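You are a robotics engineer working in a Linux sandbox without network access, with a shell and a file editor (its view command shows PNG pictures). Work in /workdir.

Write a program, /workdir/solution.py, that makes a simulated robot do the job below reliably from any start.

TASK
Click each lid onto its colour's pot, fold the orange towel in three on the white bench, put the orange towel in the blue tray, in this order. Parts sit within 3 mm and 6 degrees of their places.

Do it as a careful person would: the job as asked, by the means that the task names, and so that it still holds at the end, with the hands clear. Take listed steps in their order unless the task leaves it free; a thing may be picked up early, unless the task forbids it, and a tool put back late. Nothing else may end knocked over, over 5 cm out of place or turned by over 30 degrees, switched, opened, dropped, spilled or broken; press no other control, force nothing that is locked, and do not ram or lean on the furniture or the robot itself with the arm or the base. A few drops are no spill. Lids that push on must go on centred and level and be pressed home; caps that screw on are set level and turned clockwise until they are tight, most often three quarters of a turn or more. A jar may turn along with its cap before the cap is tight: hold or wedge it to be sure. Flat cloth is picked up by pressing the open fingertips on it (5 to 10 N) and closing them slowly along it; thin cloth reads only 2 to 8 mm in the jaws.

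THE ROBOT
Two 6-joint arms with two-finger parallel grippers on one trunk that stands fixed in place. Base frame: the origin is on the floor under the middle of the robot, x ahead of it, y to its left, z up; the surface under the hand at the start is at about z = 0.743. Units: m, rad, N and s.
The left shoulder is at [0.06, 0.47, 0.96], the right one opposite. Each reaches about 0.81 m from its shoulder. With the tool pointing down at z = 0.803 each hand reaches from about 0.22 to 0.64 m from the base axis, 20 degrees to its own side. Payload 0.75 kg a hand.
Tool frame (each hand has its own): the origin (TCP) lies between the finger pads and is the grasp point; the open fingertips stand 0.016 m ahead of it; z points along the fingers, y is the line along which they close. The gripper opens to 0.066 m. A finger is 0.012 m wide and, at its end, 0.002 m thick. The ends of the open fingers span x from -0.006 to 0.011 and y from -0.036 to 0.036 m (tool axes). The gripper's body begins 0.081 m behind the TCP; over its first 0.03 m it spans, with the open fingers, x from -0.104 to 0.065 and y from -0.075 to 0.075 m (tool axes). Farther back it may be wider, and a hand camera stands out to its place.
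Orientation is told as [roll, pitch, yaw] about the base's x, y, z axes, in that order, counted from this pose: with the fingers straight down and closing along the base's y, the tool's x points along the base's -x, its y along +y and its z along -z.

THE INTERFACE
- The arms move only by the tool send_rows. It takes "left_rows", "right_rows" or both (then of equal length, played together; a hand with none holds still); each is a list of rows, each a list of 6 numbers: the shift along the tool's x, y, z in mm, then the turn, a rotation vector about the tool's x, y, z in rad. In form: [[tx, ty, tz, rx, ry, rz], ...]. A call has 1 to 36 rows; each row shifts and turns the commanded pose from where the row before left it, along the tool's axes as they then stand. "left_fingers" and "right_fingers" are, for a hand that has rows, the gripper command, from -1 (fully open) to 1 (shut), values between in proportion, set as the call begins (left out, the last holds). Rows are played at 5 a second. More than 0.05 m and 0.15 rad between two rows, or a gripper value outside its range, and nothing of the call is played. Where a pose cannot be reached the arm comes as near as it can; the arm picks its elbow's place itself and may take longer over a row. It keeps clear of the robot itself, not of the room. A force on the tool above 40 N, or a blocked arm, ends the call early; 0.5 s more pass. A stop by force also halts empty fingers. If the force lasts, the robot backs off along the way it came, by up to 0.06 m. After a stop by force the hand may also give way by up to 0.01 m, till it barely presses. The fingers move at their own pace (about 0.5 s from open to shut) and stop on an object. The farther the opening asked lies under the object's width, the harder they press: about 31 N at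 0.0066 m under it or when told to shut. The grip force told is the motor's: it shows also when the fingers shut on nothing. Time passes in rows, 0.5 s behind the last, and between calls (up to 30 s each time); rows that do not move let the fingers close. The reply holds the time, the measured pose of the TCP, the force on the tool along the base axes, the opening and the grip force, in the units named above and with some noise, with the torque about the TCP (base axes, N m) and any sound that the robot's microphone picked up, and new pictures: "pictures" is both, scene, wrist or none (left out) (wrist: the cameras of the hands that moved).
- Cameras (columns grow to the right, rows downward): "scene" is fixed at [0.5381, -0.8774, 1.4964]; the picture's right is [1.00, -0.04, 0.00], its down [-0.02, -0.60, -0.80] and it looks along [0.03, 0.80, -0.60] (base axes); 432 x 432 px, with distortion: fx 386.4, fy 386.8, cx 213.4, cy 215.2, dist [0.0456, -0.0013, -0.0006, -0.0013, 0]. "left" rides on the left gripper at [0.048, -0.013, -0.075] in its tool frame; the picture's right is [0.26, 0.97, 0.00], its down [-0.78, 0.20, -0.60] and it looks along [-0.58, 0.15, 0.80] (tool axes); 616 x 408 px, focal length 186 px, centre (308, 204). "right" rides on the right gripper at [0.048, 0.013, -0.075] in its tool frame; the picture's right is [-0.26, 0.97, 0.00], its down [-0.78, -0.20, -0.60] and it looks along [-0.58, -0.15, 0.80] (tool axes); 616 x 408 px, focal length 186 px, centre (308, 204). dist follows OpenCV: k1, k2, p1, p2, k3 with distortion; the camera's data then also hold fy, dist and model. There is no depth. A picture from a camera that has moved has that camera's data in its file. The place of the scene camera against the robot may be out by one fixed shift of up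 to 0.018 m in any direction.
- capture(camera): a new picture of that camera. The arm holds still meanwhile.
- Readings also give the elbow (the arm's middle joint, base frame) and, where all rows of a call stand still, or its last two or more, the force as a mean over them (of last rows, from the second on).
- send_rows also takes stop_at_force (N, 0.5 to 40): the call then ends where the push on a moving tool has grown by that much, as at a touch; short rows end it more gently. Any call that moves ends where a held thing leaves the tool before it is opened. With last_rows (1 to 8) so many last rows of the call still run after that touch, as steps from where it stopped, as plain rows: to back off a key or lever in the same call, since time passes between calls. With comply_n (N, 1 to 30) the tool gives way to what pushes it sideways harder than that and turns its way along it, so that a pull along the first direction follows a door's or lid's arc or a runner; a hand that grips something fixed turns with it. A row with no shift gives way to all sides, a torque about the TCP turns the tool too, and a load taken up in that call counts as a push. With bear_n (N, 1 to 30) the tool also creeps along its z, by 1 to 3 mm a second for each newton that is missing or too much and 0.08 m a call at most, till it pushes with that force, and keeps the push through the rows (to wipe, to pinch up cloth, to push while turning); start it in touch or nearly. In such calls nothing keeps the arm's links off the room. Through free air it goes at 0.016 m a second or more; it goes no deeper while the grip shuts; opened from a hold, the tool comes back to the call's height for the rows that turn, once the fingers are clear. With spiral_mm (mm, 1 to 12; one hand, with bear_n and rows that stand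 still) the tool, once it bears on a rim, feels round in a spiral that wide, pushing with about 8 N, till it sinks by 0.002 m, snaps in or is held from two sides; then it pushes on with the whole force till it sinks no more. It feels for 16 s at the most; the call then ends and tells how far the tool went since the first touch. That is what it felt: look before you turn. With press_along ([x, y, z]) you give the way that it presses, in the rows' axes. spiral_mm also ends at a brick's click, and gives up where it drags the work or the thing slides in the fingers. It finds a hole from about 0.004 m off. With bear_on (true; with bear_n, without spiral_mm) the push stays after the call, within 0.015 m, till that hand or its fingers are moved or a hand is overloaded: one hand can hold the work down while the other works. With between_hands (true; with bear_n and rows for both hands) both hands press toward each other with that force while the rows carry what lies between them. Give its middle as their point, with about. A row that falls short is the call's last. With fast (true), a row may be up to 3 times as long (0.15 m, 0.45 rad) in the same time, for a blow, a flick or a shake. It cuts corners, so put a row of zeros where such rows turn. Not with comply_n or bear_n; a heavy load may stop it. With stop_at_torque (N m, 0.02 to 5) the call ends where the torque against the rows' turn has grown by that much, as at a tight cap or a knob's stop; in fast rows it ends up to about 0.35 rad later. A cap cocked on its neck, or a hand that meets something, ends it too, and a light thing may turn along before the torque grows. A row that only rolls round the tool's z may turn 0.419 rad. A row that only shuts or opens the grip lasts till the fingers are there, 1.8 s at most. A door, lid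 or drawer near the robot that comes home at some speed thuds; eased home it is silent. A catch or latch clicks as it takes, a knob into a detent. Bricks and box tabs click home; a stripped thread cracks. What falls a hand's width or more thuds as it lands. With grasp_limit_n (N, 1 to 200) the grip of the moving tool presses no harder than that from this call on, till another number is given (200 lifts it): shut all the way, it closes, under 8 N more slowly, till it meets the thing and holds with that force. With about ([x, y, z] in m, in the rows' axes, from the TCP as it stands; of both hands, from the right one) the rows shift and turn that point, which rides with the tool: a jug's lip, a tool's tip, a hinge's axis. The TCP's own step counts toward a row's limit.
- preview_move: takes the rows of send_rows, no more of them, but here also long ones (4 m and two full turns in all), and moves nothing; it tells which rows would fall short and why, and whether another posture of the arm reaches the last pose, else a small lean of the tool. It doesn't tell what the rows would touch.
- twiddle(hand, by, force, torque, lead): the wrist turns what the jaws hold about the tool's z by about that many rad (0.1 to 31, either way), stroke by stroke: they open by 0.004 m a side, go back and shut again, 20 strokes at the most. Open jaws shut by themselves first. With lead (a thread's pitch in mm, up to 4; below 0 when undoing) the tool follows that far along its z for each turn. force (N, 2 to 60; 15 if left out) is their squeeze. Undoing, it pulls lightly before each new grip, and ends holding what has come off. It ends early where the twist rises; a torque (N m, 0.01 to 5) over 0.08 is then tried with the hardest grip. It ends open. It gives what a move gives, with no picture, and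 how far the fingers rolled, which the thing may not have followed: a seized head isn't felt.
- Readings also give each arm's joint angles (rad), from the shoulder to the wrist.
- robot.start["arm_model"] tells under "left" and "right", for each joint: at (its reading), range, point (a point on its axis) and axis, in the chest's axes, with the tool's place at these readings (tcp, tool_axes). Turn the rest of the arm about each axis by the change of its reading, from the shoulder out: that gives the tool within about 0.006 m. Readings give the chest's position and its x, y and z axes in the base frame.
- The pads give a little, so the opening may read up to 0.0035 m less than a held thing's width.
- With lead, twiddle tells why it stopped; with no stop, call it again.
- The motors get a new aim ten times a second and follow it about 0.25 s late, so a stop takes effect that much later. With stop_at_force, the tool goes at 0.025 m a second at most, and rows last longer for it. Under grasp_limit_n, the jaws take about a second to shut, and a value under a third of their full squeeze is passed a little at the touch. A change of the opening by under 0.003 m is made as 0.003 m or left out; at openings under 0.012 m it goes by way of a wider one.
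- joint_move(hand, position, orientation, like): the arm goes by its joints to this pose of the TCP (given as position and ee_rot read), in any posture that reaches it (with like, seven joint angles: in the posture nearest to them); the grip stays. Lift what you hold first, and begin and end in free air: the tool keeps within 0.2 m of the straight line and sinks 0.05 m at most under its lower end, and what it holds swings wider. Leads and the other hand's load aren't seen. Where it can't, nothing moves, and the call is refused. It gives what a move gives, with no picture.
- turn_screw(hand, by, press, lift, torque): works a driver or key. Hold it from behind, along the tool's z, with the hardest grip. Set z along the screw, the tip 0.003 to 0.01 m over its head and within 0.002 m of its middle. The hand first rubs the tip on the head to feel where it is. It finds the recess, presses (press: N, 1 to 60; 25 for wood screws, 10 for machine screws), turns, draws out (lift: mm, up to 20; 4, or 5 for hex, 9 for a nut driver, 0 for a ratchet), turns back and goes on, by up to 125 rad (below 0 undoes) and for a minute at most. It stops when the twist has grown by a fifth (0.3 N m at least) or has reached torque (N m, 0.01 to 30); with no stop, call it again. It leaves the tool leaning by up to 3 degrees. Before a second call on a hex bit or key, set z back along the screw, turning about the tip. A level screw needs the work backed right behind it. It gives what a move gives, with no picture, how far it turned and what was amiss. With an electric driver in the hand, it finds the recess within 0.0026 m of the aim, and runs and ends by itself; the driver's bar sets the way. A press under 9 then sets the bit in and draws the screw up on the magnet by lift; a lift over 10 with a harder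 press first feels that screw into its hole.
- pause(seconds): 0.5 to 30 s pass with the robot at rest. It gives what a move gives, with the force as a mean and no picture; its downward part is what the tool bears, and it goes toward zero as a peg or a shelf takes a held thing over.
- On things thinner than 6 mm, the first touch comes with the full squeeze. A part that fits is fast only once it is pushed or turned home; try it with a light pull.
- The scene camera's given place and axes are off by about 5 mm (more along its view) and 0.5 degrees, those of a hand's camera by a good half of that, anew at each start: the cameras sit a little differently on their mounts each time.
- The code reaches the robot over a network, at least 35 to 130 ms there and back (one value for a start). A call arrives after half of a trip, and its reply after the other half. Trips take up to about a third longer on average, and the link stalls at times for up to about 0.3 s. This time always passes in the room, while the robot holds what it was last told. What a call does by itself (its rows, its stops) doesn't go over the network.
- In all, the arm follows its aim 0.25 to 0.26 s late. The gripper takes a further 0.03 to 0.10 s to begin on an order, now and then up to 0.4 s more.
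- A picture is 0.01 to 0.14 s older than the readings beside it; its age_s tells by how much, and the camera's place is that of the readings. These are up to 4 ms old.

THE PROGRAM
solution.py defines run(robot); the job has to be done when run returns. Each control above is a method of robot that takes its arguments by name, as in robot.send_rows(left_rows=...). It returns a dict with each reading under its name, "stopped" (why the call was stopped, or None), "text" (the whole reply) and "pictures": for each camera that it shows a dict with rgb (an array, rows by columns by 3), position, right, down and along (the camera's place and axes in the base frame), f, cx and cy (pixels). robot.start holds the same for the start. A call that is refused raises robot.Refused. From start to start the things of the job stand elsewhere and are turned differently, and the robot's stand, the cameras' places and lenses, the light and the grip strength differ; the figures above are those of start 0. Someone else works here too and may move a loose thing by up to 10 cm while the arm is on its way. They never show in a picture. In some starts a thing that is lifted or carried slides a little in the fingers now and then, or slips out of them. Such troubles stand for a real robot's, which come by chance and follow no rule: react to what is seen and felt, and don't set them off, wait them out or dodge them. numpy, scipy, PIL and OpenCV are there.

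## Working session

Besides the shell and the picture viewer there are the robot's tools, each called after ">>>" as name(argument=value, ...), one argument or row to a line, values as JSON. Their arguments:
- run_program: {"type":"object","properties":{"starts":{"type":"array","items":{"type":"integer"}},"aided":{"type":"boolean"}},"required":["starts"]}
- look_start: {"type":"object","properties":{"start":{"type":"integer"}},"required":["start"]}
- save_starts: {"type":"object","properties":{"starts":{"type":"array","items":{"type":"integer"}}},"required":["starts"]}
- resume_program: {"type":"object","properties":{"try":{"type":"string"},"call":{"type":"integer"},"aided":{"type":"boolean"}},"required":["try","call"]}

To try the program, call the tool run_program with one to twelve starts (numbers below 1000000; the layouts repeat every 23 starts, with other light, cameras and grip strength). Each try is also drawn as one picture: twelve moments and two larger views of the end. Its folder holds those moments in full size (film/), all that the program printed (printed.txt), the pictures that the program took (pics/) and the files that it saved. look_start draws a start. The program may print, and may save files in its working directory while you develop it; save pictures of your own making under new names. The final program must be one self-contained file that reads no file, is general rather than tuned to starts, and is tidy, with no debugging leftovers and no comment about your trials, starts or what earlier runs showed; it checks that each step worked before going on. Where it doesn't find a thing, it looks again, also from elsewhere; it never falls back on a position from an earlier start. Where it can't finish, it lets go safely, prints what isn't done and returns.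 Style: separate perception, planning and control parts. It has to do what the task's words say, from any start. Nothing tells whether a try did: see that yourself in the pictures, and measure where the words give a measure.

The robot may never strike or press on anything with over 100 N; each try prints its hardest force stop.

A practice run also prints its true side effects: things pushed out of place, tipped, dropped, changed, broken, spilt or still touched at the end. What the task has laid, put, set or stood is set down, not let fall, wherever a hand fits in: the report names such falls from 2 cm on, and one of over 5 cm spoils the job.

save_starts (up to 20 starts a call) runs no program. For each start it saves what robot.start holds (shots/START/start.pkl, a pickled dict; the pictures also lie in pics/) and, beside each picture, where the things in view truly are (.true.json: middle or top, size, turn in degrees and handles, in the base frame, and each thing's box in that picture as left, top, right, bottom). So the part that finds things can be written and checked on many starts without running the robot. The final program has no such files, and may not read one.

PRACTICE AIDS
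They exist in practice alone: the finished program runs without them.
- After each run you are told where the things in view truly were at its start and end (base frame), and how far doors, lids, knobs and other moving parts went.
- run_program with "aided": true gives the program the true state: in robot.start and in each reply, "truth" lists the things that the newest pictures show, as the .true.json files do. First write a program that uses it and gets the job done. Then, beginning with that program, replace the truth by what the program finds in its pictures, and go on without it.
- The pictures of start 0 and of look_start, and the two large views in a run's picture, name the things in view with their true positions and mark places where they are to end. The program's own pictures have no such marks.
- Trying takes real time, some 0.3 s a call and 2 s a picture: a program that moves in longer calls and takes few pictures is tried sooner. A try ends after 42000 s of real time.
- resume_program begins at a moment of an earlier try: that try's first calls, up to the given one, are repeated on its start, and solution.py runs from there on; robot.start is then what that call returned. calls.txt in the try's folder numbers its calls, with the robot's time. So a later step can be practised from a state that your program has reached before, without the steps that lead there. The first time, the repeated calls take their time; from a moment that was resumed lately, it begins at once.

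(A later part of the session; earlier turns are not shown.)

View /workdir/view/b.jpg

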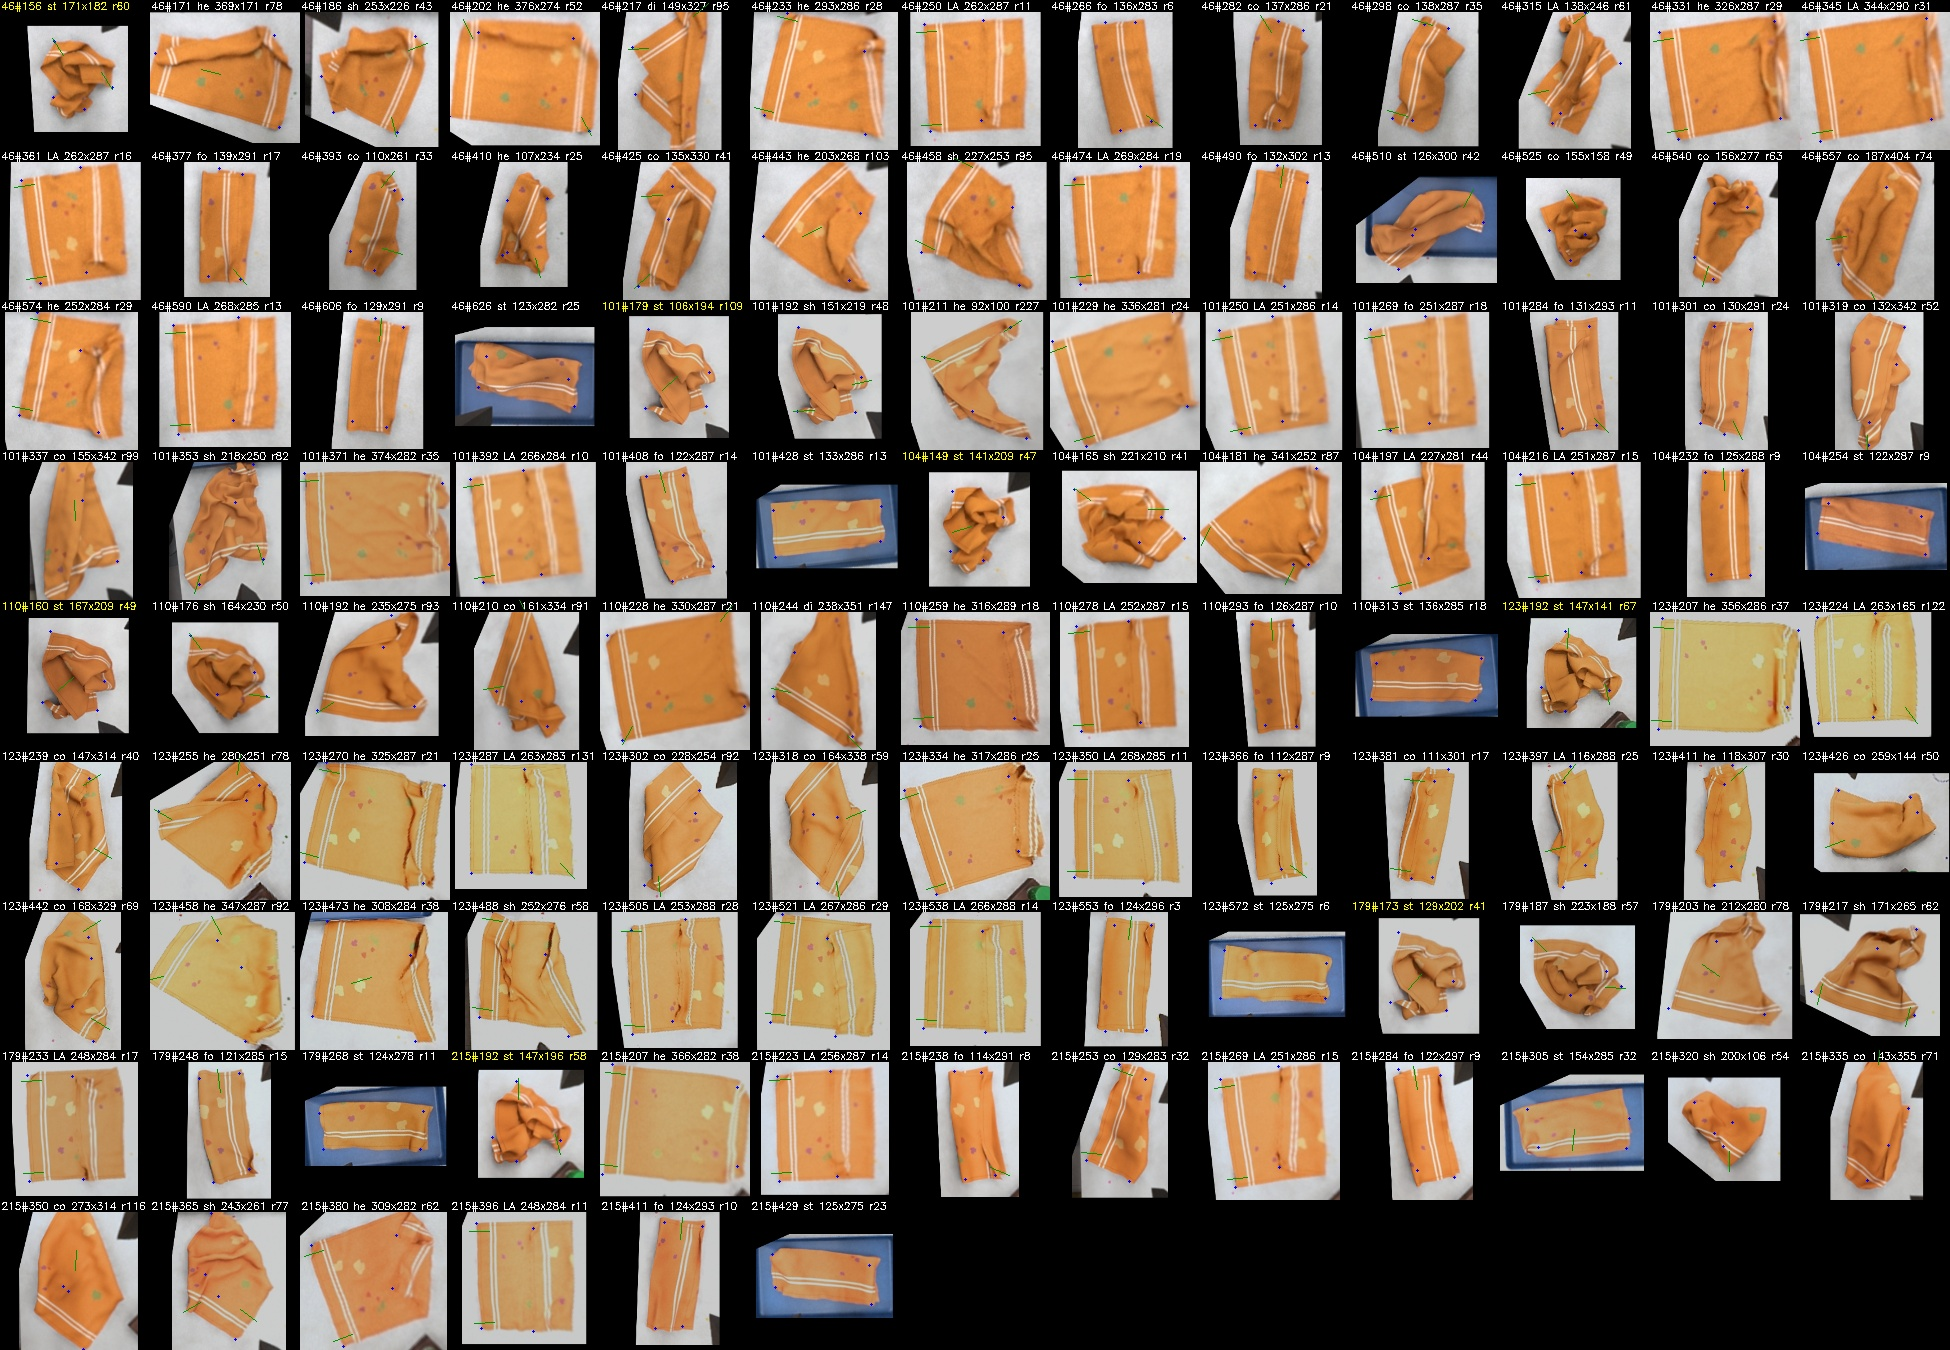

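View /workdir/view/a.jpg

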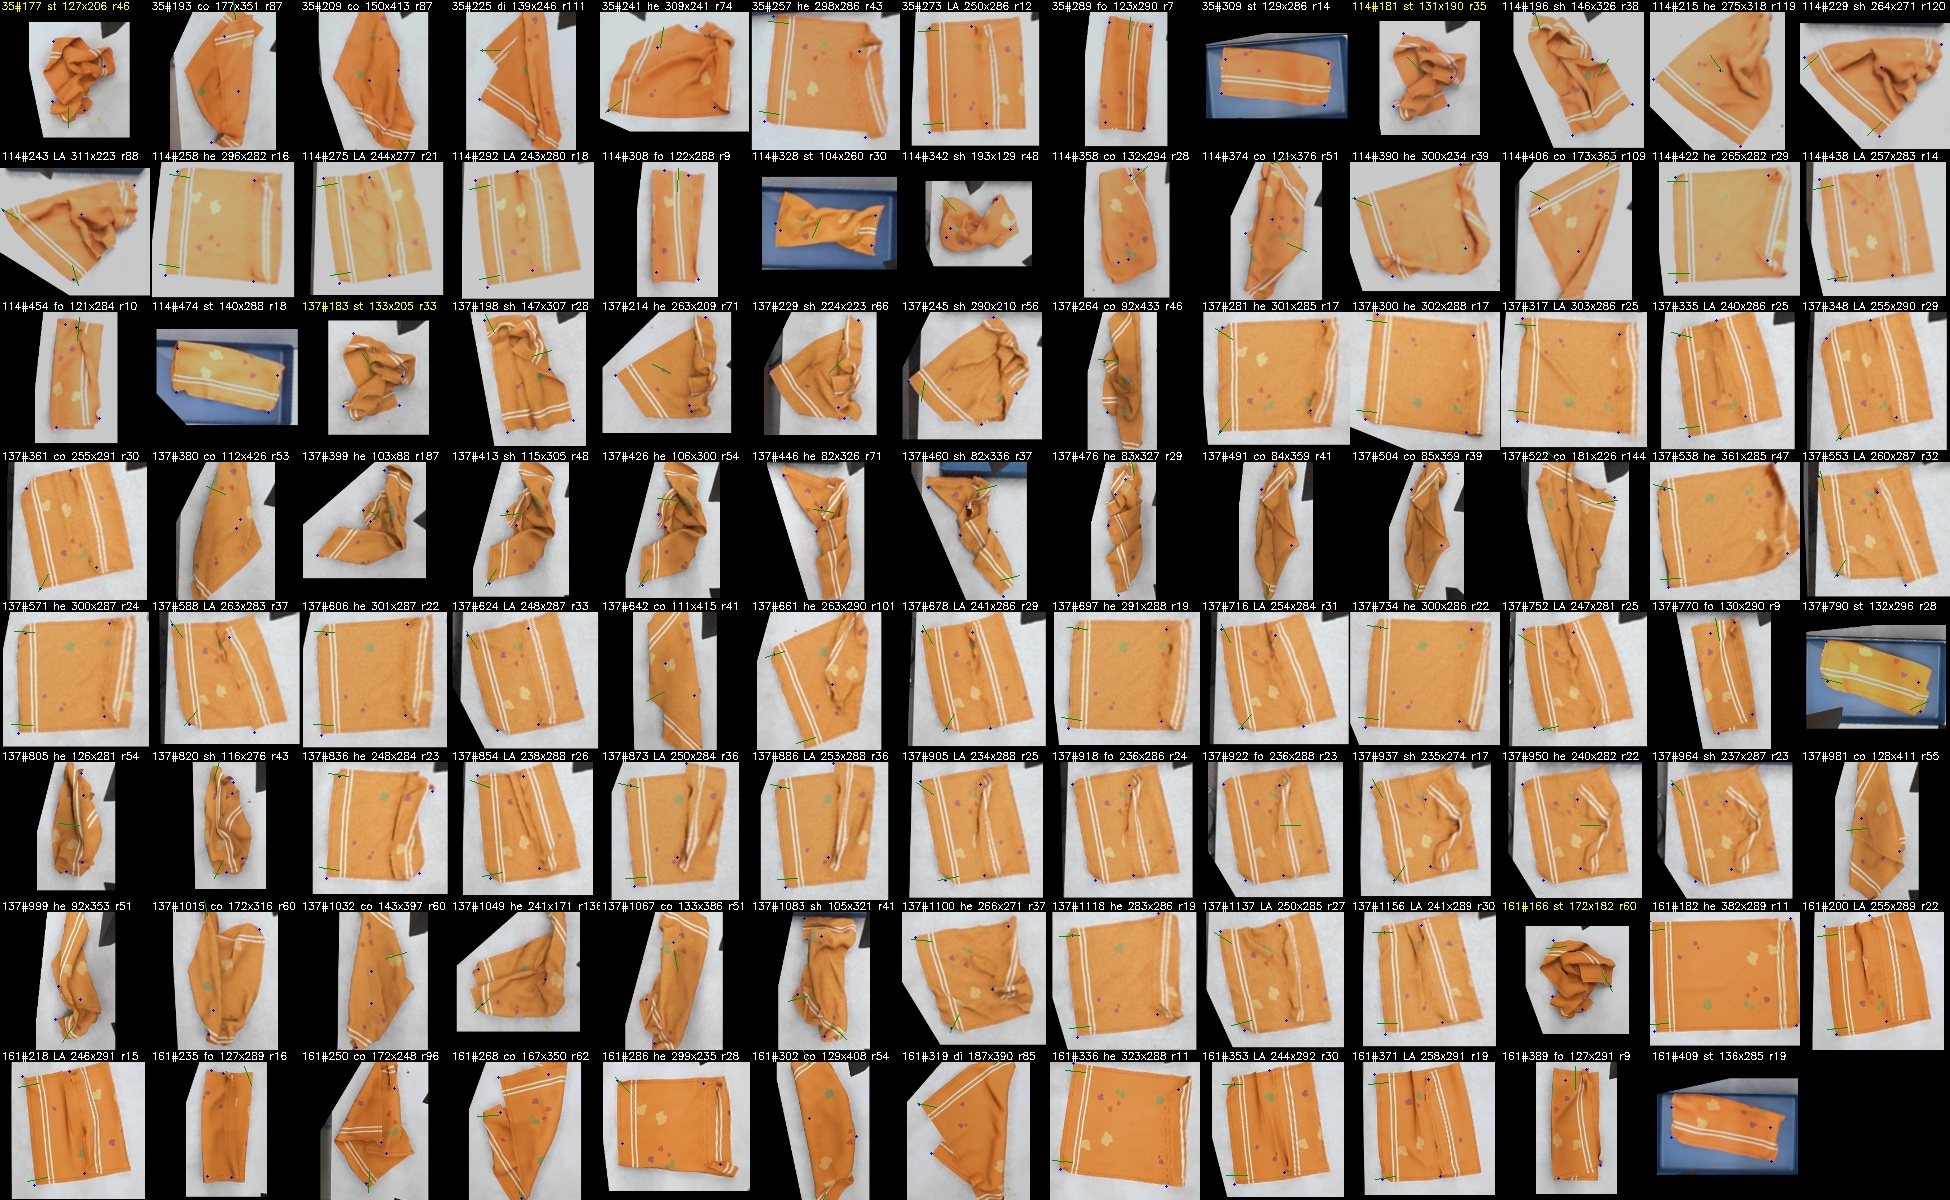

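```bash
cd /workdir && wc -l src/*.py && cat build.sh && ls runs | tail -30
```

```text
    30 src/00_head.py
   166 src/10_kinematics.py
   134 src/20_camera.py
   151 src/30_fitting.py
   205 src/40_things.py
   226 src/43_towel.py
    87 src/45_survey.py
   119 src/55_planning.py
   206 src/57_cloth_planning.py
   221 src/60_control.py
    88 src/65_lookout.py
   255 src/70_lids.py
   219 src/75_hands.py
    17 src/90_run.py
  2124 total
#!/bin/bash
# build.sh [final]
cd /workdir
if [ "$1" = final ]; then cat src/*.py > solution.py; else cat src/*.py dev/trace.py dev/towel_trace.py "$@" > solution.py; fi
python -m py_compile solution.py && python -m pyflakes solution.py 2>/dev/null | grep -v TAP | head
019_start20
019_start21
019_start22
019_start3
019_start4
019_start9
020_start15
020_start21
020_start25
020_start28
020_start32
020_start35
020_start45
020_start46
020_start53
020_start59
020_start64
020_start68
027_start101
027_start104
027_start110
027_start114
027_start121
027_start123
027_start137
027_start161
027_start179
027_start215
027_start35
027_start46
```

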